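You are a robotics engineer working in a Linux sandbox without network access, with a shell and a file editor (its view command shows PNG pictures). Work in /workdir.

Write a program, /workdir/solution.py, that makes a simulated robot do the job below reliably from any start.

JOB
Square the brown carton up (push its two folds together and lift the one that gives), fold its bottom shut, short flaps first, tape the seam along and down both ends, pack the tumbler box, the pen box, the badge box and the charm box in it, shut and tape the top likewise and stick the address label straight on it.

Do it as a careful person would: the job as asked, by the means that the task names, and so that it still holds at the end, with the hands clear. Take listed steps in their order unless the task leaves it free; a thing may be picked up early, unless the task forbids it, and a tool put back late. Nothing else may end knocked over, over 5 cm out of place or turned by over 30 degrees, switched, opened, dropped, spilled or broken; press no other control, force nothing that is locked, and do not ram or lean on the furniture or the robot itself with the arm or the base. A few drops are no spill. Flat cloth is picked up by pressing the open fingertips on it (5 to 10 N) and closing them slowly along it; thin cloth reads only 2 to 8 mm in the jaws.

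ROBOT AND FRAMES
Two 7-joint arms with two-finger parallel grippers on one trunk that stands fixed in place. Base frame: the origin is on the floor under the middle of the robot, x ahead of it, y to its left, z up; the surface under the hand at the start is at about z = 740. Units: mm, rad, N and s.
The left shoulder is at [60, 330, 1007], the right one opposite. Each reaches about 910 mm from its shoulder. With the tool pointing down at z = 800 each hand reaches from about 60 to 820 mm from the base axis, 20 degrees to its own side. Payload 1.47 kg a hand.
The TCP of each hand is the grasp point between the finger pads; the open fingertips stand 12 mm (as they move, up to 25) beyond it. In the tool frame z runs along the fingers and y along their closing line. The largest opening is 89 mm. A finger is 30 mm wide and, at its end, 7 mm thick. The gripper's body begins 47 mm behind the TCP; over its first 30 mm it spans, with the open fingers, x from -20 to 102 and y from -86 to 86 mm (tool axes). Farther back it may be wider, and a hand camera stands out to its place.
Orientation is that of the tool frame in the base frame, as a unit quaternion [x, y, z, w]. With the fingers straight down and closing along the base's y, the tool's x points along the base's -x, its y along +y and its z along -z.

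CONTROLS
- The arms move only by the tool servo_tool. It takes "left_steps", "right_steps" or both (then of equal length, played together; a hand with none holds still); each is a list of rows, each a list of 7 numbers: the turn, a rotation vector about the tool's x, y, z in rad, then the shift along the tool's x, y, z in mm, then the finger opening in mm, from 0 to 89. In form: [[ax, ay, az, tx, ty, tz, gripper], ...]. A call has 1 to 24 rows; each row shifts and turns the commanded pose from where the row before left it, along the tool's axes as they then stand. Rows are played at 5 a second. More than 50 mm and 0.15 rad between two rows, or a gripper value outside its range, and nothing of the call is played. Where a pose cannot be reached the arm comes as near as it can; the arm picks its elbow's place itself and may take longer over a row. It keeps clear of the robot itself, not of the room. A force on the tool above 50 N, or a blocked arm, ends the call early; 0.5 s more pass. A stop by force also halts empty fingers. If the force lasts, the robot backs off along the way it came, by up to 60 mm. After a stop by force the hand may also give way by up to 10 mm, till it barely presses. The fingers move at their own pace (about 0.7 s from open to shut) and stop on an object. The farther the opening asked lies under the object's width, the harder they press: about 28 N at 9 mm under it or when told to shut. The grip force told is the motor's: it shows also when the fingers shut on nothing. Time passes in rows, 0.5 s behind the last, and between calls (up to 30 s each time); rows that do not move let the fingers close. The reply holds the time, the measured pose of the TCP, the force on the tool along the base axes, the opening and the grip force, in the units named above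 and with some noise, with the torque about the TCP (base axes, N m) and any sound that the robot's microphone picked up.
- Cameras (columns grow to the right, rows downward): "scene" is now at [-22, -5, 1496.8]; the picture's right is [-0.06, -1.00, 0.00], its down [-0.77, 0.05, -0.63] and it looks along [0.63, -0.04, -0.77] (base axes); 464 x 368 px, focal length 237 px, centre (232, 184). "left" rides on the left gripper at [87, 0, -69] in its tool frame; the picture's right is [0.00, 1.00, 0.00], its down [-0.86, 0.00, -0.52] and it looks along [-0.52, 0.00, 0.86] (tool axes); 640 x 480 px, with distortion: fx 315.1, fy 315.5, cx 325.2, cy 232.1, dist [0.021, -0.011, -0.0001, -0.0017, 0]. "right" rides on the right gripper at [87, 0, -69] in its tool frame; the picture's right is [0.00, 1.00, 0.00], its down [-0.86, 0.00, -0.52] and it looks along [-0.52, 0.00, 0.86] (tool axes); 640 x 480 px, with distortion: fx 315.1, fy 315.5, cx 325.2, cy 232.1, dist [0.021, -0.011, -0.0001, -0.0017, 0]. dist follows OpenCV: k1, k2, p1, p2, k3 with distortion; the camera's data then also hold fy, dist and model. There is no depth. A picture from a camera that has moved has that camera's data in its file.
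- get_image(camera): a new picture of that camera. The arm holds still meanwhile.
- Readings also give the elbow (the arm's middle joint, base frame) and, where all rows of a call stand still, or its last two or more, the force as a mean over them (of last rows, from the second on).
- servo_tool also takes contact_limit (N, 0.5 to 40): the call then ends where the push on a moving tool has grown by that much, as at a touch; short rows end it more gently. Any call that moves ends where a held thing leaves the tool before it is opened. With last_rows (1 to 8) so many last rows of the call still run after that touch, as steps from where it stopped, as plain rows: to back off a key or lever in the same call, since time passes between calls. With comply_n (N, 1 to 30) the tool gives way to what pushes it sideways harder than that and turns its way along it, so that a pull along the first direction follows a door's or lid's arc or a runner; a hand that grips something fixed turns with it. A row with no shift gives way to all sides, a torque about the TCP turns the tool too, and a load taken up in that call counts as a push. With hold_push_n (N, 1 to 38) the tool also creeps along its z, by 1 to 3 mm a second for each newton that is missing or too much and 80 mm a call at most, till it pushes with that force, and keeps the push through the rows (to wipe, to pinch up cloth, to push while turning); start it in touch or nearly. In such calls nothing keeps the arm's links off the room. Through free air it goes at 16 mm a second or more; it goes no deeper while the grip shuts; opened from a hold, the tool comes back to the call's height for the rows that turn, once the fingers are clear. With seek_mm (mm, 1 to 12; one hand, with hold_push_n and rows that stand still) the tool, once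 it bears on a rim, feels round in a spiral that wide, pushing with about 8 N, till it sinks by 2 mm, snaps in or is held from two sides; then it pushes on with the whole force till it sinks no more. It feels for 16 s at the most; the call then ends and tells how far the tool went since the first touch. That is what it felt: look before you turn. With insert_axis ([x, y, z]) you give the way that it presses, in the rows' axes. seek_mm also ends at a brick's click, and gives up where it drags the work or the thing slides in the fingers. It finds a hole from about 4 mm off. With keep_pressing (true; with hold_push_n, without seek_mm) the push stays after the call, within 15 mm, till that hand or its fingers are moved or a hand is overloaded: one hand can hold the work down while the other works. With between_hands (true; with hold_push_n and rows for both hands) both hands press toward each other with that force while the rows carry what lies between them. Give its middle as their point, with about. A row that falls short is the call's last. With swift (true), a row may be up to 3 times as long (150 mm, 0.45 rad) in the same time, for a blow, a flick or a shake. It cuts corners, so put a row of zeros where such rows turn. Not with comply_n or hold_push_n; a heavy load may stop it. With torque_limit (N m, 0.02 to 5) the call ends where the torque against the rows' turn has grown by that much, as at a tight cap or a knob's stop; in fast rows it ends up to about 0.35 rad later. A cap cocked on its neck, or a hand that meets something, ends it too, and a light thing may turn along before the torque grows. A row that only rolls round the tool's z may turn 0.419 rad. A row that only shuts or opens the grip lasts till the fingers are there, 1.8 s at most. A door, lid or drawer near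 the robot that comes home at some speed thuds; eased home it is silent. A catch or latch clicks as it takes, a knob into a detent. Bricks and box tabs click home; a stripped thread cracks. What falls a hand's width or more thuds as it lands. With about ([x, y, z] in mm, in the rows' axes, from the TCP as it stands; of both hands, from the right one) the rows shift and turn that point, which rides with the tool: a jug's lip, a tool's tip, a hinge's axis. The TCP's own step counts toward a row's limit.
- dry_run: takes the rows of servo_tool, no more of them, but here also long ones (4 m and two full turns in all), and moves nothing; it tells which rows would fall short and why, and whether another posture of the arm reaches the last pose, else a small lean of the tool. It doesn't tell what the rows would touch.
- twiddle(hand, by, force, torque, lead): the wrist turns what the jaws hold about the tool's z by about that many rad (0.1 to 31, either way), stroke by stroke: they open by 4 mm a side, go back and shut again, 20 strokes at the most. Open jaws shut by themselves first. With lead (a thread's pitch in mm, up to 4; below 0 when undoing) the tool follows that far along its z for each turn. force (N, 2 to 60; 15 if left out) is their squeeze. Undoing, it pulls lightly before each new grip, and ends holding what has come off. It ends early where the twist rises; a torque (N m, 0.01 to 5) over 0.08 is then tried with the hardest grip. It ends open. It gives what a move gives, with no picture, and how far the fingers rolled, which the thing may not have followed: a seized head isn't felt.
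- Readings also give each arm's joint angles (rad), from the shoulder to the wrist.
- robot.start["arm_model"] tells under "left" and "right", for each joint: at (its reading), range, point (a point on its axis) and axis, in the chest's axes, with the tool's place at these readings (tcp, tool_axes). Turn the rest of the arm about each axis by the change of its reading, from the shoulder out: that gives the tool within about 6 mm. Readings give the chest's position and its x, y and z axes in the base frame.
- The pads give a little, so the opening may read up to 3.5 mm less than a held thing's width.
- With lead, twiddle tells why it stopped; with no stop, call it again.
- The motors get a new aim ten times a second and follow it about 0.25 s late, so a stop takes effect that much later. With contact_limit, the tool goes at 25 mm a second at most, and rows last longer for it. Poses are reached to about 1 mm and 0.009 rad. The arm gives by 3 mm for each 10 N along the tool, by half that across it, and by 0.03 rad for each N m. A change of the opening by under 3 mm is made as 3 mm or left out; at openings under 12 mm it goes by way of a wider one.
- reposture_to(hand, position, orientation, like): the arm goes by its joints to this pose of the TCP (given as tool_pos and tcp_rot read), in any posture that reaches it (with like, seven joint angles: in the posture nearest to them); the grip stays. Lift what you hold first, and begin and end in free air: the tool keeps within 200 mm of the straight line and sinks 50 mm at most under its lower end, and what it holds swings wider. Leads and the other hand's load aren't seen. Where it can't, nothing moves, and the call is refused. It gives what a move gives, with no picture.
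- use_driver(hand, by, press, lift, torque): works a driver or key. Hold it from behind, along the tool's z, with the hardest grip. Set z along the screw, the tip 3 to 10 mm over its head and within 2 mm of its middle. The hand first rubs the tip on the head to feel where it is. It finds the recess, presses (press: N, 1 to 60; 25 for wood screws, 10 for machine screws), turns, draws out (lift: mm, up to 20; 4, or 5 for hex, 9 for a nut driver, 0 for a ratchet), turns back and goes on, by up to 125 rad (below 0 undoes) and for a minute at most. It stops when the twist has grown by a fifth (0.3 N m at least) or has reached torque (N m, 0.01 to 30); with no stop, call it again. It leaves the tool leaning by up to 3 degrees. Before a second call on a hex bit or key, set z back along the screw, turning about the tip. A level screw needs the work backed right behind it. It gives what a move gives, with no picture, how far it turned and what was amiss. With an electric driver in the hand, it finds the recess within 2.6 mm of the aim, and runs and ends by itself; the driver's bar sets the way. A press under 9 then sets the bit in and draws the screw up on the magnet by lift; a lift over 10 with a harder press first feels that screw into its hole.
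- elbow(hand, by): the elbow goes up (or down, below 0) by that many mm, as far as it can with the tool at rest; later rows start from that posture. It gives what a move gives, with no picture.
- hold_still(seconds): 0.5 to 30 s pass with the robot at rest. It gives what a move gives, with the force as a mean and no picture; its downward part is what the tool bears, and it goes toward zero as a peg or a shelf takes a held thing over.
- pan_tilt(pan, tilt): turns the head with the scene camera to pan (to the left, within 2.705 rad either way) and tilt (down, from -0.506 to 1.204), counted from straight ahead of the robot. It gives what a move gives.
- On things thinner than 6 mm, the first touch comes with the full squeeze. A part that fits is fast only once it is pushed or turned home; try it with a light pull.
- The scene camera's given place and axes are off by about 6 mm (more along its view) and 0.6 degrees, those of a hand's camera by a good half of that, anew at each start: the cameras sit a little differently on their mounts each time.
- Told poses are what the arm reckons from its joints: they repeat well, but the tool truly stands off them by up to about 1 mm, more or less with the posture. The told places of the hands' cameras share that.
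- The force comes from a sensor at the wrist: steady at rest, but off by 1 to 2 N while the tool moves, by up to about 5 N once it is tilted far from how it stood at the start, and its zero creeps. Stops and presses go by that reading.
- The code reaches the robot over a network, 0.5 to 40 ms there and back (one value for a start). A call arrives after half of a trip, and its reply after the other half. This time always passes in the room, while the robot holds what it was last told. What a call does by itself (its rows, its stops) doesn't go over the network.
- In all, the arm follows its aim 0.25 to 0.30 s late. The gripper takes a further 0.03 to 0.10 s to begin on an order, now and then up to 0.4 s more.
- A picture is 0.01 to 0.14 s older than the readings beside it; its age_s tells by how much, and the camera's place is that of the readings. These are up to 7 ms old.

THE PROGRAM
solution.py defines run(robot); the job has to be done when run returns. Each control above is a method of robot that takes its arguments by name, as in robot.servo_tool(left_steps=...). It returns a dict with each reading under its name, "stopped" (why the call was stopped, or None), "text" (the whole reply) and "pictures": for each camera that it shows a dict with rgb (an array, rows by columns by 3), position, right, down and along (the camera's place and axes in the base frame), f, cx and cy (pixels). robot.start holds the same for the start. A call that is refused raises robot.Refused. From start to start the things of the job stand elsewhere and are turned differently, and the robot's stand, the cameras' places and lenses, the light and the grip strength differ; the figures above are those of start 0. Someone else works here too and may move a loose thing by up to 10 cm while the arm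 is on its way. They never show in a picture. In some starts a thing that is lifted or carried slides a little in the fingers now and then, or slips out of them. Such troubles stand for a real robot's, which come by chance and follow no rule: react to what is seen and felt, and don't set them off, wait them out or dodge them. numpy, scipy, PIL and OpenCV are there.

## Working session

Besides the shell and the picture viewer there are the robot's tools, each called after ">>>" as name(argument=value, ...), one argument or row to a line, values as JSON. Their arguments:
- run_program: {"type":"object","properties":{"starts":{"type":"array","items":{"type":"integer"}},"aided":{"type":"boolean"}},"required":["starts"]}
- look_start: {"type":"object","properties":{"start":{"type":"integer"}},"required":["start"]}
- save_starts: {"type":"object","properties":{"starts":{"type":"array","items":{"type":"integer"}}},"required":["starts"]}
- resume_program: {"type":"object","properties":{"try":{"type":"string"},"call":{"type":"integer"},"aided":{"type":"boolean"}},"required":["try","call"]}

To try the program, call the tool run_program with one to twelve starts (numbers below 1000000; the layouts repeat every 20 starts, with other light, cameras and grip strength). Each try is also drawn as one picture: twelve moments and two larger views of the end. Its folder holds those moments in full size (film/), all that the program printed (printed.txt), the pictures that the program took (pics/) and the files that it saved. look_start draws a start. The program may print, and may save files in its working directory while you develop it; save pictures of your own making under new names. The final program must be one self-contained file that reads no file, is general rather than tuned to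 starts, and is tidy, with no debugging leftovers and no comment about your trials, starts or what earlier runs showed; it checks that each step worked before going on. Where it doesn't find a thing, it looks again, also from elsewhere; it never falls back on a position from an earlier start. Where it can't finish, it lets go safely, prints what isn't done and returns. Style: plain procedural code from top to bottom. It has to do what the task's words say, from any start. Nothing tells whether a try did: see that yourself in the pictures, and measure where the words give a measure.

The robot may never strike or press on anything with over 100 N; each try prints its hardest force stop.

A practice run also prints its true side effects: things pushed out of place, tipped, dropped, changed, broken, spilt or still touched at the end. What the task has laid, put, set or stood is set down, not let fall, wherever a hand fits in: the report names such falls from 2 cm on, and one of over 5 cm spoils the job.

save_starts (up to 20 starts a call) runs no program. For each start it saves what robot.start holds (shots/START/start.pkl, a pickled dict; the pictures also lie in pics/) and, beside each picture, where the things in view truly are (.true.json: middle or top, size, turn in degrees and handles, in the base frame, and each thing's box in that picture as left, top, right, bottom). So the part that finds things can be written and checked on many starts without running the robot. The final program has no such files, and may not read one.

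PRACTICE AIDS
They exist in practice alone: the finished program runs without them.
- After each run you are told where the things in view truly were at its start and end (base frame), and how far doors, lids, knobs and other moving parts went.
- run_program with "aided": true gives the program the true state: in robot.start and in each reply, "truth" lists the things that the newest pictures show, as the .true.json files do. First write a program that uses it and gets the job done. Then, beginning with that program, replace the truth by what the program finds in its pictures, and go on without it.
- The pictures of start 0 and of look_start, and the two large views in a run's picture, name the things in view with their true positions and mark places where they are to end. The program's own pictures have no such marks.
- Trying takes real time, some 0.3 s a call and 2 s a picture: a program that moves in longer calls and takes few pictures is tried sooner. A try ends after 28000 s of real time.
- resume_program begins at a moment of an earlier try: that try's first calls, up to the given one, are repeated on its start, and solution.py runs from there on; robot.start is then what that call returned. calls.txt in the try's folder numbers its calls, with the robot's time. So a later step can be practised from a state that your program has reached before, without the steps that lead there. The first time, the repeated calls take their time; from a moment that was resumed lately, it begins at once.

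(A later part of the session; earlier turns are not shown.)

>>> run_program(
  starts=[1,4,5,9,12,14],
  aided=true,
)

```text
start 1: the program ran to its end; ended at 430 s after 517 calls; force stops 0; side effects: oc carton back bottom is still touched; oc carton front bottom is still touched; oc gun is still touched; picture: runs/038_start1/film.png
truly, at the start (base frame, mm): brown carton middle [527.0, -199.0, 742.0], turned -64.0 degrees; tumbler box middle [748.0, 216.0, 768.0], turned 11.0 degrees; brown carton inside top [487.0, -218.0, 828.0], turned -64.0 degrees; pen box middle [584.0, 7.0, 752.0], turned -172.0 degrees; badge box middle [719.0, -64.0, 755.0], turned 0.0 degrees; charm box middle [506.0, 130.0, 752.0], turned 2.0 degrees; address label middle [731.0, 95.0, 830.0], turned -93.0 degrees; brown carton left bottom flap middle [431.0, -206.0, 749.0], turned to 0.0 degrees (shut 90.0, open 0.0); brown carton front bottom flap middle [442.0, -240.0, 742.0], turned to 0.0 degrees (shut 90.0, open 0.0); brown carton left wall middle [512.0, -167.0, 749.0], turned to 2.0 degrees (shut 90.0, open 0.0); brown carton back bottom flap middle [516.0, -393.0, 752.0], turned to 0.0 degrees (shut 90.0, open 0.0); brown carton back wall middle [600.0, -352.0, 752.0], turned to 178.0 degrees (shut 90.0, open 0.0); brown carton left top flap middle [593.0, -129.0, 749.0], turned to 0.0 degrees (shut 90.0, open 0.0); brown carton front top flap middle [612.0, -159.0, 742.0], turned to 0.0 degrees (shut 90.0, open 0.0); brown carton back top flap middle [685.0, -312.0, 752.0], turned to 0.0 degrees (shut 90.0, open 0.0)
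truly, at the end (base frame, mm): brown carton middle [420.0, -256.0, 876.0], turned -60.0 degrees; tumbler box middle [748.0, 216.0, 768.0], turned 11.0 degrees; brown carton inside top [495.0, -213.0, 921.0], turned -60.0 degrees; pen box middle [405.0, 123.0, 752.0], turned 90.0 degrees; charm box middle [506.0, 130.0, 752.0], turned 2.0 degrees; address label middle [731.0, 95.0, 830.0], turned -93.0 degrees; brown carton left bottom flap middle [456.0, -145.0, 923.0], turned to 90.0 degrees (shut 90.0, open 0.0); blue tape gun middle [380.0, -358.0, 1154.0], turned 76.0 degrees; brown carton left wall middle [435.0, -107.0, 876.0], turned to 89.5 degrees (shut 90.0, open 0.0); brown carton front bottom flap middle [457.0, -234.0, 927.0], turned to 90.3 degrees (shut 90.0, open 0.0); brown carton back bottom flap middle [534.0, -192.0, 927.0], turned to 90.3 degrees (shut 90.0, open 0.0); brown carton left top flap middle [435.0, -107.0, 787.0], turned to 0.3 degrees (shut 90.0, open 0.0); brown carton front top flap middle [420.0, -255.0, 783.0], turned to 0.6 degrees (shut 90.0, open 0.0); label block middle [731.0, 95.0, 785.0], turned -93.0 degrees
truly, parts that move: brown carton left bottom flap turns from 90 (shut) to 0 (open) degrees: 0 at the start, 0 to 107.4 on the way, 90 at the end; brown carton front bottom flap turns from 90 (shut) to 0 (open) degrees: 0 at the start, 0 to 90.3 on the way, 90.3 at the end; brown carton left wall turns from 90 (shut) to 0 (open) degrees: 2 at the start, 2 to 131.8 on the way, 89.5 at the end; brown carton back bottom flap turns from 90 (shut) to 0 (open) degrees: 0 at the start, 0 to 90.3 on the way, 90.3 at the end; brown carton back wall turns from 90 (shut) to 0 (open) degrees: 178 at the start, 48.2 to 178 on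 the way, 90.5 at the end; brown carton left top flap turns from 90 (shut) to 0 (open) degrees: 0 at the start, 0 to 0.4 on the way, 0.3 at the end; brown carton front top flap turns from 90 (shut) to 0 (open) degrees: 0 at the start, -0.6 to 0.8 on the way, 0.6 at the end; brown carton back top flap turns from 90 (shut) to 0 (open) degrees: 0 at the start, 0 to 2.2 on the way, 1.2 at the end
A stroke of tape was broken off: a move was stopped: the right arm has no posture for its next move.
Stopped: a move was stopped: the right arm has no posture for its next move. Not done: taping the bottom, turning the carton over, packing the boxes, folding the top, taping the top, sticking the label on.
The hands could not be parked: a move was stopped: the right arm has no posture for its next move.

start 4: the program ran to its end; ended at 316 s after 421 calls; force stops 0; side effects: oc carton back bottom is still touched; oc carton front bottom is still touched; oc gun is still touched; picture: runs/038_start4/film.png
truly, at the start (base frame, mm): brown carton middle [556.0, -238.0, 742.0], turned -100.0 degrees; tumbler box middle [509.0, 186.0, 768.0], turned 118.0 degrees; brown carton inside top [512.0, -230.0, 828.0], turned -100.0 degrees; pen box middle [490.0, -43.0, 752.0], turned -174.0 degrees; badge box middle [646.0, 131.0, 755.0], turned -60.0 degrees; charm box middle [632.0, 43.0, 752.0], turned -25.0 degrees; address label middle [750.0, 25.0, 830.0], turned -90.0 degrees; brown carton left bottom flap middle [474.0, -188.0, 749.0], turned to 0.0 degrees (shut 90.0, open 0.0); brown carton front bottom flap middle [463.0, -221.0, 742.0], turned to 0.0 degrees (shut 90.0, open 0.0); brown carton left wall middle [562.0, -204.0, 749.0], turned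 to 2.0 degrees (shut 90.0, open 0.0); brown carton back bottom flap middle [433.0, -389.0, 752.0], turned to 0.0 degrees (shut 90.0, open 0.0); brown carton back wall middle [525.0, -405.0, 752.0], turned to 178.0 degrees (shut 90.0, open 0.0); brown carton left top flap middle [651.0, -220.0, 749.0], turned to 0.0 degrees (shut 90.0, open 0.0); brown carton front top flap middle [648.0, -255.0, 742.0], turned to 0.0 degrees (shut 90.0, open 0.0); label block middle [750.0, 25.0, 785.0], turned -90.0 degrees; brown carton back top flap middle [618.0, -422.0, 752.0], turned to 0.0 degrees (shut 90.0, open 0.0)
truly, at the end (base frame, mm): brown carton middle [431.0, -273.0, 876.0], turned -61.0 degrees; tumbler box middle [509.0, 186.0, 768.0], turned 118.0 degrees; brown carton inside top [507.0, -231.0, 921.0], turned -61.0 degrees; pen box middle [490.0, -43.0, 752.0], turned -174.0 degrees; badge box middle [646.0, 131.0, 755.0], turned -60.0 degrees; charm box middle [632.0, 43.0, 752.0], turned -25.0 degrees; address label middle [750.0, 25.0, 830.0], turned -90.0 degrees; brown carton left bottom flap middle [469.0, -163.0, 923.0], turned to 90.0 degrees (shut 90.0, open 0.0); blue tape gun middle [378.0, -362.0, 1159.0], turned 77.0 degrees; brown carton left wall middle [449.0, -125.0, 876.0], turned to 89.6 degrees (shut 90.0, open 0.0); brown carton front bottom flap middle [469.0, -252.0, 927.0], turned to 90.3 degrees (shut 90.0, open 0.0); brown carton back bottom flap middle [546.0, -211.0, 927.0], turned to 90.3 degrees (shut 90.0, open 0.0); brown carton back wall middle [584.0, -191.0, 876.0], turned to 90.4 degrees (shut 90.0, open 0.0); brown carton left top flap middle [449.0, -125.0, 787.0], turned to -0.0 degrees (shut 90.0, open 0.0); brown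 carton front top flap middle [431.0, -273.0, 783.0], turned to 0.2 degrees (shut 90.0, open 0.0); brown carton back top flap middle [582.0, -191.0, 783.0], turned to 1.9 degrees (shut 90.0, open 0.0)
truly, parts that move: brown carton left bottom flap turns from 90 (shut) to 0 (open) degrees: 0 at the start, 0 to 106.6 on the way, 90 at the end; brown carton front bottom flap turns from 90 (shut) to 0 (open) degrees: 0 at the start, 0 to 90.3 on the way, 90.3 at the end; brown carton left wall turns from 90 (shut) to 0 (open) degrees: 2 at the start, 2 to 130.8 on the way, 89.6 at the end; brown carton back bottom flap turns from 90 (shut) to 0 (open) degrees: 0 at the start, 0 to 90.3 on the way, 90.3 at the end; brown carton back wall turns from 90 (shut) to 0 (open) degrees: 178 at the start, 49.2 to 178 on the way, 90.4 at the end; brown carton left top flap turns from 90 (shut) to 0 (open) degrees: 0 at the start, 0 to 0 on the way, -0 at the end; brown carton front top flap turns from 90 (shut) to 0 (open) degrees: 0 at the start, 0 to 1 on the way, 0.2 at the end; brown carton back top flap turns from 90 (shut) to 0 (open) degrees: 0 at the start, 0 to 1.9 on the way, 1.9 at the end
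A stroke of tape was broken off: a move was stopped: the right arm has no posture for its next move.
Stopped: a move was stopped: the right arm has no posture for its next move. Not done: taping the bottom, turning the carton over, packing the boxes, folding the top, taping the top, sticking the label on.
The hands could not be parked: a move was stopped: the right arm has no posture for its next move.

start 5: the program ran to its end; ended at 55 s after 39 calls; force stops 0; side effects: none; picture: runs/038_start5/film.png
truly, at the start (base frame, mm): brown carton middle [455.0, -76.0, 742.0], turned -118.0 degrees; tumbler box middle [501.0, 340.0, 768.0], turned -20.0 degrees; brown carton inside top [416.0, -55.0, 828.0], turned -118.0 degrees; pen box middle [405.0, 222.0, 752.0], turned 21.0 degrees; badge box middle [619.0, 63.0, 755.0], turned 91.0 degrees; charm box middle [675.0, 208.0, 752.0], turned -177.0 degrees; address label middle [571.0, 189.0, 830.0], turned -78.0 degrees; brown carton left wall middle [471.0, -46.0, 749.0], turned to 2.0 degrees (shut 90.0, open 0.0); brown carton back wall middle [374.0, -226.0, 752.0], turned to 178.0 degrees (shut 90.0, open 0.0); brown carton front top flap middle [537.0, -121.0, 742.0], turned to 0.0 degrees (shut 90.0, open 0.0); brown carton left top flap middle [551.0, -88.0, 749.0], turned to 0.0 degrees (shut 90.0, open 0.0); brown carton back top flap middle [457.0, -271.0, 752.0], turned to 0.0 degrees (shut 90.0, open 0.0); brown carton front bottom flap middle [372.0, -32.0, 742.0], turned to 0.0 degrees (shut 90.0, open 0.0); brown carton left bottom flap middle [392.0, -3.0, 749.0], turned to 0.0 degrees (shut 90.0, open 0.0); brown carton back bottom flap middle [291.0, -181.0, 752.0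], turned to 0.0 degrees (shut 90.0, open 0.0); label block middle [571.0, 189.0, 785.0], turned -78.0 degrees
truly, at the end (base frame, mm): tumbler box middle [501.0, 340.0, 768.0], turned -20.0 degrees; brown carton inside top [416.0, -55.0, 828.0], turned -118.0 degrees; pen box middle [405.0, 222.0, 752.0], turned 21.0 degrees; badge box middle [619.0, 63.0, 755.0], turned 91.0 degrees; charm box middle [675.0, 208.0, 752.0], turned -177.0 degrees; address label middle [571.0, 189.0, 830.0], turned -78.0 degrees; blue tape gun middle [476.0, -442.0, 769.0], turned 35.0 degrees; brown carton back top flap middle [457.0, -271.0, 752.0], turned to 0.0 degrees (shut 90.0, open 0.0); label block middle [571.0, 189.0, 785.0], turned -78.0 degrees; brown carton back wall middle [374.0, -226.0, 752.0], turned to 178.0 degrees (shut 90.0, open 0.0)
truly, parts that move: brown carton left wall turns from 90 (shut) to 0 (open) degrees: 2 at the start, 2 to 2 on the way, 2 at the end; brown carton back wall turns from 90 (shut) to 0 (open) degrees: 178 at the start, 178 to 178 on the way, 178 at the end; brown carton front top flap turns from 90 (shut) to 0 (open) degrees: 0 at the start, 0 to 0 on the way, 0 at the end; brown carton left top flap turns from 90 (shut) to 0 (open) degrees: 0 at the start, 0 to 0 on the way, 0 at the end; brown carton back top flap turns from 90 (shut) to 0 (open) degrees: 0 at the start, 0 to 0 on the way, 0 at the end; brown carton front bottom flap turns from 90 (shut) to 0 (open) degrees: 0 at the start, 0 to 0 on the way, 0 at the end; brown carton left bottom flap turns from 90 (shut) to 0 (open) degrees: 0 at the start, 0 to 0 on the way, 0 at the end; brown carton back bottom flap turns from 90 (shut) to 0 (open) degrees: 0 at the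 start, 0 to 0 on the way, 0 at the end
Stopped: the label block was not found. Not done: finding the things, choosing a place to work, squaring the carton up, standing it on its top flaps, folding the bottom, taping the bottom, turning the carton over, packing the boxes, folding the top, taping the top, sticking the label on.

start 9: the program crashed; ended at 31 s after 15 calls; force stops 0; side effects: none; picture: runs/038_start9/film.png
truly, at the start (base frame, mm): brown carton middle [486.0, -248.0, 742.0], turned -76.0 degrees; tumbler box middle [494.0, 191.0, 768.0], turned -116.0 degrees; brown carton inside top [443.0, -260.0, 828.0], turned -76.0 degrees; pen box middle [476.0, -6.0, 752.0], turned -110.0 degrees; badge box middle [366.0, 119.0, 755.0], turned 61.0 degrees; charm box middle [777.0, 31.0, 752.0], turned -15.0 degrees; address label middle [643.0, 30.0, 830.0], turned -97.0 degrees; brown carton front bottom flap middle [395.0, -272.0, 742.0], turned to 0.0 degrees (shut 90.0, open 0.0); brown carton left bottom flap middle [390.0, -237.0, 749.0], turned to 0.0 degrees (shut 90.0, open 0.0); brown carton back bottom flap middle [437.0, -436.0, 752.0], turned to 0.0 degrees (shut 90.0, open 0.0); brown carton left wall middle [477.0, -214.0, 749.0], turned to 2.0 degrees (shut 90.0, open 0.0); brown carton back wall middle [528.0, -413.0, 752.0], turned to 178.0 degrees (shut 90.0, open 0.0); label block middle [643.0, 30.0, 785.0], turned -97.0 degrees; brown carton front top flap middle [577.0, -225.0, 742.0], turned to 0.0 degrees (shut 90.0, open 0.0); brown carton left top flap middle [564.0, -192.0, 749.0], turned to 0.0 degrees (shut 90.0, open 0.0); brown carton back top flap middle [619.0, -390.0, 752.0], turned to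 0.0 degrees (shut 90.0, open 0.0)
truly, at the end (base frame, mm): brown carton middle [486.0, -248.0, 742.0], turned -76.0 degrees; tumbler box middle [494.0, 191.0, 768.0], turned -116.0 degrees; brown carton inside top [443.0, -260.0, 828.0], turned -76.0 degrees; pen box middle [476.0, -6.0, 752.0], turned -110.0 degrees; badge box middle [366.0, 119.0, 755.0], turned 61.0 degrees; charm box middle [777.0, 31.0, 752.0], turned -15.0 degrees; address label middle [643.0, 30.0, 830.0], turned -97.0 degrees; brown carton back bottom flap middle [437.0, -436.0, 752.0], turned to 0.0 degrees (shut 90.0, open 0.0); label block middle [643.0, 30.0, 785.0], turned -97.0 degrees; blue tape gun middle [533.0, -657.0, 769.0], turned -7.0 degrees; brown carton back wall middle [528.0, -413.0, 752.0], turned to 178.0 degrees (shut 90.0, open 0.0); brown carton left top flap middle [564.0, -192.0, 749.0], turned to 0.0 degrees (shut 90.0, open 0.0); brown carton front bottom flap middle [395.0, -272.0, 742.0], turned to 0.0 degrees (shut 90.0, open 0.0); brown carton left wall middle [477.0, -214.0, 749.0], turned to 2.0 degrees (shut 90.0, open 0.0); brown carton back top flap middle [619.0, -390.0, 752.0], turned to 0.0 degrees (shut 90.0, open 0.0); brown carton left bottom flap middle [390.0, -237.0, 749.0], turned to 0.0 degrees (shut 90.0, open 0.0)
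truly, parts that move: brown carton front bottom flap turns from 90 (shut) to 0 (open) degrees: 0 at the start, 0 to 0 on the way, 0 at the end; brown carton left bottom flap turns from 90 (shut) to 0 (open) degrees: 0 at the start, 0 to 0 on the way, 0 at the end; brown carton back bottom flap turns from 90 (shut) to 0 (open) degrees: 0 at the start, 0 to 0 on the way, 0 at the end; brown carton left wall turns from 90 (shut) to 0 (open) degrees: 2 at the start, 2 to 2 on the way, 2 at the end; brown carton back wall turns from 90 (shut) to 0 (open) degrees: 178 at the start, 178 to 178 on the way, 178 at the end; brown carton front top flap turns from 90 (shut) to 0 (open) degrees: 0 at the start, 0 to 0 on the way, 0 at the end; brown carton left top flap turns from 90 (shut) to 0 (open) degrees: 0 at the start, 0 to 0 on the way, 0 at the end; brown carton back top flap turns from 90 (shut) to 0 (open) degrees: 0 at the start, 0 to 0 on the way, 0 at the end
Traceback (most recent call last):
  File "solution.py", line 1675, in run
    steps[0][1](*steps[0][2:])
    ~~~~~~~~~~~^^^^^^^^^^^^^^^
  File "solution.py", line 1741, in wrapped
    try: r = f(*a, **k)
             ~^^^^^^^^^
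  File "solution.py", line 728, in survey
    find(name)
    ~~~~^^^^^^
  File "solution.py", line 664, in find
    for target in [things[name]['at']] * (name in things) + [None] + search_places():
                   ~~~~~~^^^^^^
KeyError: 'charm box'

start 12: the program ran to its end; ended at 1078 s after 563 calls; force stops 2, the hardest at 56 N; side effects: none; picture: runs/038_start12/film.png
truly, at the start (base frame, mm): brown carton middle [423.0, -263.0, 742.0], turned -96.0 degrees; tumbler box middle [545.0, 240.0, 768.0], turned -172.0 degrees; brown carton inside top [378.0, -258.0, 828.0], turned -96.0 degrees; pen box middle [418.0, -17.0, 752.0], turned 27.0 degrees; badge box middle [517.0, 133.0, 755.0], turned 150.0 degrees; charm box middle [645.0, -147.0, 752.0], turned -173.0 degrees; address label middle [667.0, 34.0, 830.0], turned -115.0 degrees; brown carton back top flap middle [498.0, -441.0, 752.0], turned to 0.0 degrees (shut 90.0, open 0.0); brown carton back wall middle [405.0, -432.0, 752.0], turned to 178.0 degrees (shut 90.0, open 0.0); brown carton front top flap middle [516.0, -272.0, 742.0], turned to 0.0 degrees (shut 90.0, open 0.0); brown carton left top flap middle [516.0, -237.0, 749.0], turned to 0.0 degrees (shut 90.0, open 0.0); brown carton left wall middle [426.0, -228.0, 749.0], turned to 2.0 degrees (shut 90.0, open 0.0); brown carton back bottom flap middle [312.0, -422.0, 752.0], turned to 0.0 degrees (shut 90.0, open 0.0); brown carton front bottom flap middle [329.0, -253.0, 742.0], turned to 0.0 degrees (shut 90.0, open 0.0); brown carton left bottom flap middle [337.0, -218.0, 749.0], turned to 0.0 degrees (shut 90.0, open 0.0); leaflet middle [810.0, -302.0, 873.0], turned -90.0 degrees
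truly, at the end (base frame, mm): brown carton middle [577.0, -188.0, 792.0], turned -61.0 degrees; tumbler box middle [467.0, -283.0, 775.0], turned -60.0 degrees; pen box middle [530.0, -252.0, 759.0], turned 120.0 degrees; charm box middle [300.0, 115.0, 752.0], turned -1.0 degrees; address label middle [667.0, 34.0, 830.0], turned -115.0 degrees; brown carton back top flap middle [427.0, -272.0, 886.0], turned to 1.4 degrees (shut 90.0, open 0.0); brown carton right top flap middle [561.0, -336.0, 882.0], turned to -0.0 degrees (shut 90.0, open 0.0); blue tape gun middle [583.0, -669.0, 769.0], turned 3.0 degrees; brown carton back wall middle [426.0, -272.0, 792.0], turned to 90.0 degrees (shut 90.0, open 0.0); brown carton right wall middle [561.0, -336.0, 792.0], turned to 90.0 degrees (shut 90.0, open 0.0); brown carton right bottom flap middle [540.0, -299.0, 746.0], turned to 89.9 degrees (shut 90.0, open 0.0); brown carton back bottom flap middle [464.0, -251.0, 742.0], turned to 90.1 degrees (shut 90.0, open 0.0)
truly, parts that move: brown carton back top flap turns from 90 (shut) to 0 (open) degrees: 0 at the start, 0 to 3.8 on the way, 1.4 at the end; brown carton back wall turns from 90 (shut) to 0 (open) degrees: 178 at the start, 48.8 to 178 on the way, 90 at the end; brown carton front top flap turns from 90 (shut) to 0 (open) degrees: 0 at the start, -0.3 to 1.9 on the way, -0.3 at the end; brown carton left top flap turns from 90 (shut) to 0 (open) degrees: 0 at the start, 0 to 0 on the way, -0 at the end; brown carton left wall turns from 90 (shut) to 0 (open) degrees: 2 at the start, 2 to 131.2 on the way, 90 at the end; brown carton back bottom flap turns from 90 (shut) to 0 (open) degrees: 0 at the start, 0 to 90.3 on the way, 90.1 at the end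; brown carton front bottom flap turns from 90 (shut) to 0 (open) degrees: 0 at the start, 0 to 90.3 on the way, 90.1 at the end; brown carton left bottom flap turns from 90 (shut) to 0 (open) degrees: 0 at the start, 0 to 110.9 on the way, 89.8 at the end
A stroke of tape was broken off: a move was stopped: stopped in row 11 (right hand): the force on the tool passed its limit at 56 N (the readings are from after the stop); the commanded pose is now the measured one.
A stroke of tape was broken off: a move was stopped: the right arm has no posture for its next move.
Stopped: the carton was not found. Not done: packing the boxes, folding the top, taping the top, sticking the label on.

start 14: the program ran to its end; ended at 930 s after 465 calls; force stops 0; side effects: none; picture: runs/038_start14/film.png
truly, at the start (base frame, mm): tumbler box middle [556.0, 203.0, 768.0], turned -163.0 degrees; brown carton inside top [562.0, -203.0, 828.0], turned -78.0 degrees; pen box middle [615.0, 22.0, 752.0], turned -1.0 degrees; badge box middle [474.0, 50.0, 755.0], turned 110.0 degrees; charm box middle [748.0, 191.0, 752.0], turned -9.0 degrees; address label middle [800.0, 75.0, 830.0], turned -90.0 degrees; brown carton left bottom flap middle [510.0, -178.0, 749.0], turned to 0.0 degrees (shut 90.0, open 0.0); brown carton front bottom flap middle [514.0, -214.0, 742.0], turned to 0.0 degrees (shut 90.0, open 0.0); brown carton left wall middle [599.0, -160.0, 749.0], turned to 2.0 degrees (shut 90.0, open 0.0); brown carton back bottom flap middle [549.0, -380.0, 752.0], turned to 0.0 degrees (shut 90.0, open 0.0); brown carton left top flap middle [687.0, -141.0, 749.0], turned to 0.0 degrees (shut 90.0, open 0.0); brown carton front top flap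 middle [698.0, -175.0, 742.0], turned to 0.0 degrees (shut 90.0, open 0.0); brown carton back wall middle [641.0, -361.0, 752.0], turned to 178.0 degrees (shut 90.0, open 0.0)
truly, at the end (base frame, mm): brown carton middle [600.0, -153.0, 792.0], turned -61.0 degrees; tumbler box middle [486.0, -246.0, 775.0], turned -62.0 degrees; brown carton inside top [524.0, -195.0, 748.0], turned -61.0 degrees; pen box middle [551.0, -216.0, 759.0], turned 119.0 degrees; charm box middle [486.0, -129.0, 789.0], turned 119.0 degrees; address label middle [800.0, 75.0, 830.0], turned -90.0 degrees; brown carton back top flap middle [449.0, -237.0, 886.0], turned to 0.9 degrees (shut 90.0, open 0.0); brown carton right top flap middle [583.0, -302.0, 882.0], turned to 0.0 degrees (shut 90.0, open 0.0); blue tape gun middle [625.0, -603.0, 769.0], turned 10.0 degrees; brown carton back wall middle [448.0, -238.0, 792.0], turned to 90.3 degrees (shut 90.0, open 0.0); brown carton right wall middle [583.0, -302.0, 792.0], turned to 89.7 degrees (shut 90.0, open 0.0)
truly, parts that move: brown carton left bottom flap turns from 90 (shut) to 0 (open) degrees: 0 at the start, 0 to 104.9 on the way, 89.8 at the end; brown carton front bottom flap turns from 90 (shut) to 0 (open) degrees: 0 at the start, 0 to 90.3 on the way, 90.1 at the end; brown carton left wall turns from 90 (shut) to 0 (open) degrees: 2 at the start, 2 to 130.8 on the way, 89.7 at the end; brown carton back bottom flap turns from 90 (shut) to 0 (open) degrees: 0 at the start, 0 to 90.3 on the way, 90.1 at the end; brown carton left top flap turns from 90 (shut) to 0 (open) degrees: 0 at the start, 0 to 0.4 on the way, 0.3 at the end; brown carton front top flap turns from 90 (shut) to 0 (open) degrees: 0 at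 the start, -0.3 to 1 on the way, -0.3 at the end; brown carton back wall turns from 90 (shut) to 0 (open) degrees: 178 at the start, 49.2 to 178 on the way, 90.3 at the end; brown carton back top flap turns from 90 (shut) to 0 (open) degrees: 0 at the start, 0 to 3.3 on the way, 0.9 at the end
A stroke of tape was broken off: a move was stopped: the right arm fell short.
Stopped: the carton was not found. Not done: packing the boxes, folding the top, taping the top, sticking the label on.
```

```bash
cd /workdir; for d in runs/038_*; do echo $d; cat $d/printed.txt | cut -c1-300; done
```

```text
runs/038_start1
A stroke of tape was broken off: a move was stopped: the right arm has no posture for its next move.
Stopped: a move was stopped: the right arm has no posture for its next move. Not done: taping the bottom, turning the carton over, packing the boxes, folding the top, taping the top, sticking the label on.
The hands could not be parked: a move was stopped: the right arm has no posture for its next move.
runs/038_start12
A stroke of tape was broken off: a move was stopped: stopped in row 11 (right hand): the force on the tool passed its limit at 56 N (the readings are from after the stop); the commanded pose is now the measured one.
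A stroke of tape was broken off: a move was stopped: the right arm has no posture for its next move.
Stopped: the carton was not found. Not done: packing the boxes, folding the top, taping the top, sticking the label on.
runs/038_start14
A stroke of tape was broken off: a move was stopped: the right arm fell short.
Stopped: the carton was not found. Not done: packing the boxes, folding the top, taping the top, sticking the label on.
runs/038_start4
A stroke of tape was broken off: a move was stopped: the right arm has no posture for its next move.
Stopped: a move was stopped: the right arm has no posture for its next move. Not done: taping the bottom, turning the carton over, packing the boxes, folding the top, taping the top, sticking the label on.
The hands could not be parked: a move was stopped: the right arm has no posture for its next move.
runs/038_start5
Stopped: the label block was not found. Not done: finding the things, choosing a place to work, squaring the carton up, standing it on its top flaps, folding the bottom, taping the bottom, turning the carton over, packing the boxes, folding the top, taping the top, sticking the label on.
runs/038_start9
Traceback (most recent call last):
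  File "solution.py", line 1675, in run
    steps[0][1](*steps[0][2:])
    ~~~~~~~~~~~^^^^^^^^^^^^^^^
  File "solution.py", line 1741, in wrapped
    try: r = f(*a, **k)
             ~^^^^^^^^^
  File "solution.py", line 728, in survey
    find(name)
    ~~~~^^^^^^
  File "solution.py", line 664, in find
    for target in [things[name]['at']] * (name in things) + [None] + search_places():
                   ~~~~~~^^^^^^
KeyError: 'charm box'
```

```bash
cd /workdir; awk '/== take_gun/,0' runs/038_start4/log.txt | cut -c1-190 | head -32; awk '$2>275' runs/038_start4/calls.txt | awk '{print $2,$4,$5,$6}' | uniq -c | head -30
```

```text
268 == take_gun
272 travel<look r [ 537 -617 1030] F[-0.1 -0.1  0.4] w89.0  
272 SPOT v12 gun [ 578.6 -644. ] 10.7 form 0 clear 
275 travel<take_gun r [ 504 -675  877] F[-0.3  0.   0.2] w55.7  
275 SPOT v13 gun [ 576.8 -644.5] 10.5 form 0 clear true [574.0, -641.0, 769.0] 10.0
278 take_gun<tape_seam r [ 525 -671  809] F[-0.1 -0.2  0.1] w55.7  
280 take_gun<tape_seam r [ 538 -668  772] F[-0.1 -0.5  0.3] w55.7  
281 set_jaws<take_gun r [ 537 -668  772] F[0.7 0.6 1.1] w22.1  
281 HUB v14 [ 76.4 -15.1] true centre [40.6  3.1 17.1] handle [-52.4   3.4  -0.9]
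283 take_gun<tape_seam r [ 538 -668  822] F[ 0.1 -0.2 -4. ] w22.1 g28  
283 == poise_gun 928.5
286 poise_gun<tape_seam r [ 453 -566 1020] F[-0.1 -0.4 -4.1] w22.1 g28  
286 HUB v15 [ 77.2 -14.2] true centre [40.9  3.7 17.4] handle [-52.2   2.9  -0.3]
290 travel<poise_gun r [ 587 -379 1187] F[-0.8 -0.4 -3.1] w22.1 g28  
291 poise_gun<tape_seam r [ 586 -379 1188] F[-0.9 -0.5 -3.2] w22.1 g28  
294 poise_gun<tape_seam r [ 586 -380 1188] F[-0.7 -0.3 -3.4] w22.1 g28  
297 poise_gun<tape_seam r [ 586 -381 1188] F[-0.7 -0.5 -3.2] w22.1 g28  
300 poise_gun<tape_seam r [ 586 -382 1187] F[-0.7 -0.3 -3.6] w22.1 g28  
301 HUB v16 [ 75.7 -14.4] true centre [42.6  3.4 17.9] handle [-51.3   3.4   0.8]
301 == can_follow right
301    -> can_follow False
304 change_posture<change_posture r [ 586 -379 1187] F[-0.6 -0.3 -3.7] w22.1 g28  
304 POSTURE right [ 1.8 -1.4 -1.   1.6  2.3 -0.9  0.5] [ 1.9 -1.5 -0.8  1.6  2.1 -1.   0.7] 
304 HUB v17 [ 75.9 -14.5] true centre [42.1  3.3 17.2] handle [-51.5   3.2   0.1]
304 == can_follow right
304    -> can_follow False
309 POSTURE right [ 1.9 -1.5 -0.8  1.6  2.1 -1.   0.7] [ 0.7 -0.7 -0.4  2.   2.6 -1.1  1.9] the right arm has no posture for its next move
309 RAISED poise_gun RuntimeError('a move was stopped: the right arm has no posture for its next move')
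309 == lift_gun 928.5
309 == lay_gun_down
312 POSTURE right [ 0.7 -0.7 -0.4  2.   2.6 -1.1  1.9] [ 0.7 -0.7 -0.4  2.   2.6 -1.1  1.9] the right arm has no posture for its next move
312 RAISED lay_gun_down RuntimeError('a move was stopped: the right arm has no posture for its next move')
      1 275.4 servo_tool  
      1 275.4 get_image  
      1 277.6 servo_tool  
      1 279.8 servo_tool  
      1 281.0 servo_tool  
      1 281.0 get_image  
      1 283.1 servo_tool  
      1 285.8 servo_tool  
      1 285.8 get_image  
      1 290.0 servo_tool  
      1 290.9 servo_tool  
      1 291.9 hold_still  
      1 294.4 servo_tool  
      1 295.4 hold_still  
      1 297.2 servo_tool  
      1 298.2 hold_still  
      1 300.1 servo_tool  
      1 301.1 hold_still  
      1 301.1 get_image  
      1 301.2 dry_run  
      1 302.6 reposture_to  
      1 303.6 servo_tool  
      1 303.6 get_image  
      1 303.7 dry_run  
      1 308.9 reposture_to  
      1 312.5 reposture_to  
      1 315.6 reposture_to  
```

```bash
cd /workdir; for s in 12 14; do echo "--- $s"; awk '/== take_gun/,/== flip_carton/' runs/038_start$s/log.txt | grep -v "roll<\|bear_down\|set_jaws\|take_gun<\|travel<\|back_off<.*w[0-9. g]*$" | sed 's/change_posture/cp/g; s/the commanded pose.*//' | cut -c1-170 | head -75; done
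```

```text
--- 12
312 == take_gun
315 SPOT v14 gun [ 570.5 -653.8] 3.6 form 0 clear 
317 SPOT v15 gun [ 569.9 -653.9] 3.6 form 0 clear true [568.0, -650.0, 769.0] 3.0
323 HUB v16 [ 78.1 -12.3] true centre [43.7  3.4 18.2] handle [-49.7   3.2   0.2]
325 == poise_gun 928.5
328 poise_gun<tape_seam r [ 453 -567 1020] F[-0.3 -0.4 -4. ] w21.8 g28  
328 HUB v17 [80.4 -8.2] true centre [44.8  5.3 17.8] handle [-49.2  -0.9   0. ]
329 cp<cp r [ 453 -566 1052] F[-0.5  0.  -4.1] w21.8 g28  
335 cp<cp r [ 588 -384 1190] F[ 0.6  1.5 -2.6] w21.8 g28  
335 POSTURE right [ 0.2 -0.4 -0.8  2.2 -0.1  0.9 -0.5] [-0.  -0.4 -0.1  2.3  2.3  0.3 -0.5] 
336 poise_gun<tape_seam r [ 587 -384 1190] F[ 0.6  1.5 -2.6] w21.8 g28  
339 poise_gun<tape_seam r [ 588 -384 1191] F[-0.1  1.4 -3. ] w21.8 g27  
342 poise_gun<tape_seam r [ 588 -386 1192] F[-0.1  1.3 -3. ] w21.8 g28  
345 poise_gun<tape_seam r [ 589 -387 1191] F[ 0.1  1.7 -2.7] w21.8 g28  
346 HUB v18 [83.6 -3.1] true centre [45.2  8.6 17.6] handle [-46.6  -6.1  -0. ]
346 == can_follow right
346    -> can_follow False
351 cp<cp r [ 592 -388 1190] F[ 0.1  1.3 -3. ] w21.8 g28  
351 POSTURE right [ 0.  -0.1 -0.5  2.   1.4  1.2  2.3] [-0.  -0.1 -0.5  1.9  1.3  1.4  2.3] 
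351 HUB v19 [83.3 -2.8] true centre [45.3  8.1 17. ] handle [-46.8  -6.7   0.7]
351 == can_follow right
351    -> can_follow False
356 cp<cp r [ 592 -389 1192] F[ 0.2  1.6 -3. ] w21.8 g28  
356 POSTURE right [-0.  -0.1 -0.5  1.9  1.3  1.4  2.3] [-0.6 -0.1  0.   1.9  1.3  1.4  2.3] 
356 HUB v20 [83.  -2.8] true centre [45.4  8.3 17.6] handle [-46.5  -6.2   0.3]
356 == can_follow right
356    -> can_follow False
358 cp<cp r [ 591 -389 1191] F[ 0.3  1.5 -3. ] w21.8 g28  
358 POSTURE right [-0.6 -0.1  0.   1.9  1.3  1.4  2.3] [-0.3 -0.1 -0.3  1.9  1.3  1.4  2.3] 
358 HUB v21 [83.8 -3. ] true centre [46.4  8.4 17.5] handle [-46.4  -6.6   0.5]
358 == can_follow right
358    -> can_follow False
361 cp<cp r [ 591 -390 1192] F[ 0.   1.3 -3. ] w21.8 g28  
361 POSTURE right [-0.3 -0.1 -0.3  1.9  1.3  1.4  2.3] [ 0.3 -0.1 -0.8  1.9  1.3  1.3  2.3] 
361 HUB v22 [83.8 -3. ] true centre [45.9  8.5 17.1] handle [-46.6  -6.3   0.2]
361 == can_follow right
361    -> can_follow False
364 cp<cp r [ 592 -388 1191] F[ 0.1  1.3 -3.1] w21.8 g28  
364 POSTURE right [ 0.3 -0.1 -0.8  1.9  1.3  1.3  2.3] [ 0.9 -0.3 -1.3  1.9  1.1  1.1  2.4] 
364 HUB v23 [83.5 -2.8] true centre [45.8  8.8 16.7] handle [-47.   -6.1   0.8]
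364 == run_tape 928.5
368 run_tape<tape_seam r [ 672 -531  969] F[-0.1  1.2 -3.2] w21.8 g28  
368 == roll -8
376    -> roll 6.8
379 round_corner<run_tape r [ 644 -486 1046] F[ 3.3 -5.4  1.4] w22.9 g28 : rip 
380 round_corner<run_tape r [ 642 -479 1048] F[ 0.3  1.  -2.2] w21.8 g28  
380 == roll 1
394    -> roll 2.4
394 == hold_beside_seam 928.5
396 back_off<hold_beside_seam l [ 464 -164  970] F[ 0.   0.  -0.2] w75.5  STOP stopped in row 3 (left hand): the held thing left the tool; 
400 hold_beside_seam<run_tape l [ 530 -118  980] F[ 0.3  0.4 -0.5] w0.0  
404 == roll 2.3605515302259006
415    -> roll 2.9
418 round_corner<run_tape r [ 393  -41 1092] F[ 0.   1.  -1.1] w21.8 g28  STOP stopped in row 11 (right hand): the force on the tool passed its limit at 56 N (the reading
418 RAISED run_tape RuntimeError('a move was stopped: stopped in row 11 (right hand): the force on the tool passed its limit at 56 N (the readings are from after the stop
418 == lift_gun 928.5
420 back_off<lift_gun r [ 386  -34 1089] F[ 0.4  1.4 -2.7] w21.8 g28  STOP stopped in row 4 (right hand): the force on the tool passed its limit at 52 N (the readings are
421 back_off<lift_gun r [ 377  -15 1083] F[-0.1  1.8 -2.7] w21.8 g28  STOP stopped in row 3 (left hand): the arm was blocked; 
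422 back_off<lift_gun r [ 376  -11 1122] F[  3.  -11.  -29.4] w30.3 g28 : snap 
425 lift_gun<tape_seam r [ 586 -387 1182] F[ 0.5  1.7 -2.7] w22.6 g28  
425 == lay_gun_down
431 lay_gun_down<tape_seam r [ 522 -676  822] F[-0.1 -0.3 -2.2] w21.8 g28  
431 == lower right
435 lower<lay_gun_down r [ 522 -677  774] F[ 0.  -0.2 -3. ] w21.8 g28  
436 lower<lay_gun_down r [ 522 -678  771] F[-0.4 -0.4  0.1] w21.8 g28  STOP stopped in row 5 (right hand): the force on the tool changed by as much as was asked; 
436    -> lower -1.1
443 == keep_gun_at_home
445 SPOT v24 gun [ 577.4 -660.1] 3.6 form 0 clear true [574.0, -657.0, 769.0] 3.0
445 == is_taped 928.5
453 SPOT v25 carton [ 505.7 -238.7] 119.6 form 0 clear true [ 505.5 -238.   876. ] 119.0 kbf=90 ktf=0 kw=90 fbf=90 lbf=90 ltf=-0 lw=90 rbf=90 rw=90
453 == tape_share
453    -> tape_share 1.0
457 == tape_share
457    -> tape_share 1.0
461 == tape_share
--- 14
334 == take_gun
337 SPOT v15 gun [ 627.7 -593.5] 10.7 form 0 clear 
340 SPOT v16 gun [ 627.7 -594.4] 10.5 form 0 clear true [624.0, -591.0, 769.0] 10.0
347 HUB v17 [ 77.7 -13.7] true centre [40.9  2.2 17.7] handle [-52.9   1.8   1.1]
350 == poise_gun 928.5
353 poise_gun<tape_seam r [ 453 -567 1019] F[-0.2  0.3 -4.2] w22.0 g28  
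353 HUB v18 [ 78.6 -13.5] true centre [41.6  2.8 17.7] handle [-52.4   1.6   0.6]
354 cp<cp r [ 453 -566 1050] F[ 0.   0.4 -4. ] w22.0 g28  
360 cp<cp r [ 611 -340 1190] F[ 0.4  3.2 -2.6] w22.0 g28  
360 POSTURE right [ 0.6 -0.5 -1.   2.2 -0.4  0.9 -0.3] [ 1.5 -0.9 -1.1  2.4  0.6 -0.7  0.6] 
360 poise_gun<tape_seam r [ 611 -340 1190] F[ 0.6  3.3 -2.7] w22.0 g28  
363 poise_gun<tape_seam r [ 612 -339 1190] F[ 0.   3.1 -2.6] w22.0 g28  
366 poise_gun<tape_seam r [ 612 -341 1189] F[ 0.1  2.3 -2.2] w22.0 g28  
369 poise_gun<tape_seam r [ 612 -342 1189] F[ 0.2  2.3 -1.7] w22.0 g28  
370 HUB v19 [ 77.2 -12.9] true centre [41.8  1.9 17.4] handle [-51.5   1.2   0.5]
370 == can_follow right
370    -> can_follow False
376 cp<cp r [ 610 -341 1188] F[ 0.4  2.2 -1.2] w22.0 g28  
376 POSTURE right [ 0.7 -0.3 -0.9  2.1  1.4  0.8  2.2] [-0.2 -0.2 -0.1  2.1  1.5  1.1  2.2] 
376 HUB v20 [ 77.  -12.8] true centre [41.6  2.1 17.6] handle [-52.    0.    0.5]
376 == can_follow right
376    -> can_follow False
381 cp<cp r [ 612 -341 1187] F[ 0.5  2.  -1.4] w22.0 g28  
381 POSTURE right [-0.2 -0.2 -0.1  2.1  1.5  1.1  2.2] [ 0.9 -0.4 -1.1  2.1  1.2  0.7  2.3] 
381 HUB v21 [ 77.2 -12.6] true centre [41.9  1.9 17.2] handle [-51.4   0.7   0.3]
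381 == can_follow right
381    -> can_follow False
386 cp<cp r [ 611 -339 1188] F[ 0.7  2.2 -1.5] w22.0 g28  
386 POSTURE right [ 0.9 -0.4 -1.1  2.1  1.2  0.7  2.3] [ 1.3 -0.9 -1.2  2.2  0.5  0.3  2.7] 
386 HUB v22 [ 78.  -13.3] true centre [41.9  2.2 17.7] handle [-51.4   0.7   0.5]
386 == can_follow right
386    -> can_follow False
389 cp<cp r [ 612 -340 1188] F[ 0.4  2.5 -1.6] w22.0 g28  
389 POSTURE right [ 1.3 -0.9 -1.2  2.2  0.5  0.3  2.7] [ 1.  -0.5 -1.1  2.1  1.2  0.6  2.3] 
389 HUB v23 [ 77.8 -13.1] true centre [41.9  2.1 17.1] handle [-52.    0.9   0.9]
389 == can_follow right
389    -> can_follow False
393 cp<cp r [ 611 -339 1189] F[ 0.3  2.4 -1.5] w22.0 g28  
393 POSTURE right [ 1.  -0.5 -1.1  2.1  1.2  0.6  2.3] [-0.3 -0.2 -0.1  2.1  1.5  1.1  2.2] 
393 HUB v24 [ 77.5 -13.3] true centre [41.1  1.8 17.6] handle [-52.5   0.2   0.5]
393 == run_tape 928.5
397 run_tape<tape_seam r [ 690 -484  967] F[ 0.5  2.2 -1.2] w22.0 g28  
397 == roll -8
405    -> roll 3.6
408 round_corner<run_tape r [ 663 -442 1040] F[ 3.8 -4.2 -2.5] w22.9 g28  
409 round_corner<run_tape r [ 663 -435 1045] F[ 0.7  2.3 -1.2] w22.0 g28 : rip 
409 == roll 1
423    -> roll 2.9
423 == hold_beside_seam 928.5
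425 back_off<hold_beside_seam l [ 491 -116  968] F[ 1.7  1.9 -0.5] w75.9  STOP stopped in row 3 (left hand): the held thing left the tool; 
429 hold_beside_seam<run_tape l [557 -72 981] F[ 0.4  2.2 -0.8] w0.0  
433 == roll 2.8555851110563735
448    -> roll 20.0
450 round_corner<run_tape r [ 422    7 1067] F[-1.   5.1 -2.4] w22.4 g28 : rip STOP the right arm fell short
450    joints [[-0.51, -0.98, 1.32, 2.27, 3.01, -0.07, 0.34]] [array([ 400.4,   46.3, 1037.2])] 8]
heard: rip
450 RAISED run_tape RuntimeError('a move was stopped: the right arm fell short')
450 == lift_gun 928.5
451 back_off<lift_gun r [ 422    7 1067] F[-1.1  5.  -2.3] w22.4 g28  STOP the right arm fell short
451    joints [[-0.51, -0.98, 1.32, 2.27, 3.01, -0.07, 0.34]] [array([ 400.4,   46.3, 1081.9])] 8]
452 back_off<lift_gun r [ 422    7 1067] F[-1.1  5.3 -2.1] w22.4 g28  STOP the right arm fell short
452    joints [[-0.51, -0.98, 1.32, 2.27, 3.01, -0.07, 0.34]] [array([ 400.4,   46.3, 1081.9])] 8]
452 back_off<lift_gun r [ 422    7 1067] F[-1.2  5.1 -2.4] w22.4 g28  STOP the right arm fell short
452    joints [[-0.51, -0.98, 1.32, 2.27, 3.01, -0.07, 0.34]] [array([ 400.4,   46.3, 1145.9])] 8]
454 lift_gun<tape_seam r [ 422    8 1188] F[ 0.1  2.8 -3. ] w22.0 g28 : snap 
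457 lift_gun<tape_seam r [ 610 -339 1198] F[ 0.   2.3 -2.7] w22.0 g27  
457 == lay_gun_down
464 lay_gun_down<tape_seam r [ 586 -625  846] F[ 0.2  0.3 -3.9] w22.0 g28  
464 == lower right
467 lower<lay_gun_down r [ 586 -626  798] F[-0.2  0.2 -4.3] w22.0 g28  
472 lower<lay_gun_down r [ 587 -627  771] F[-0.2  0.4 -2.6] w22.0 g28  STOP stopped in row 22 (right hand): the force on the tool changed by as much as was asked; 
472    -> lower -1.2
480 == keep_gun_at_home
481 SPOT v25 gun [ 629.4 -605.1] 11.3 form 0 clear true [625.0, -603.0, 769.0] 10.0
481 == is_taped 928.5
```

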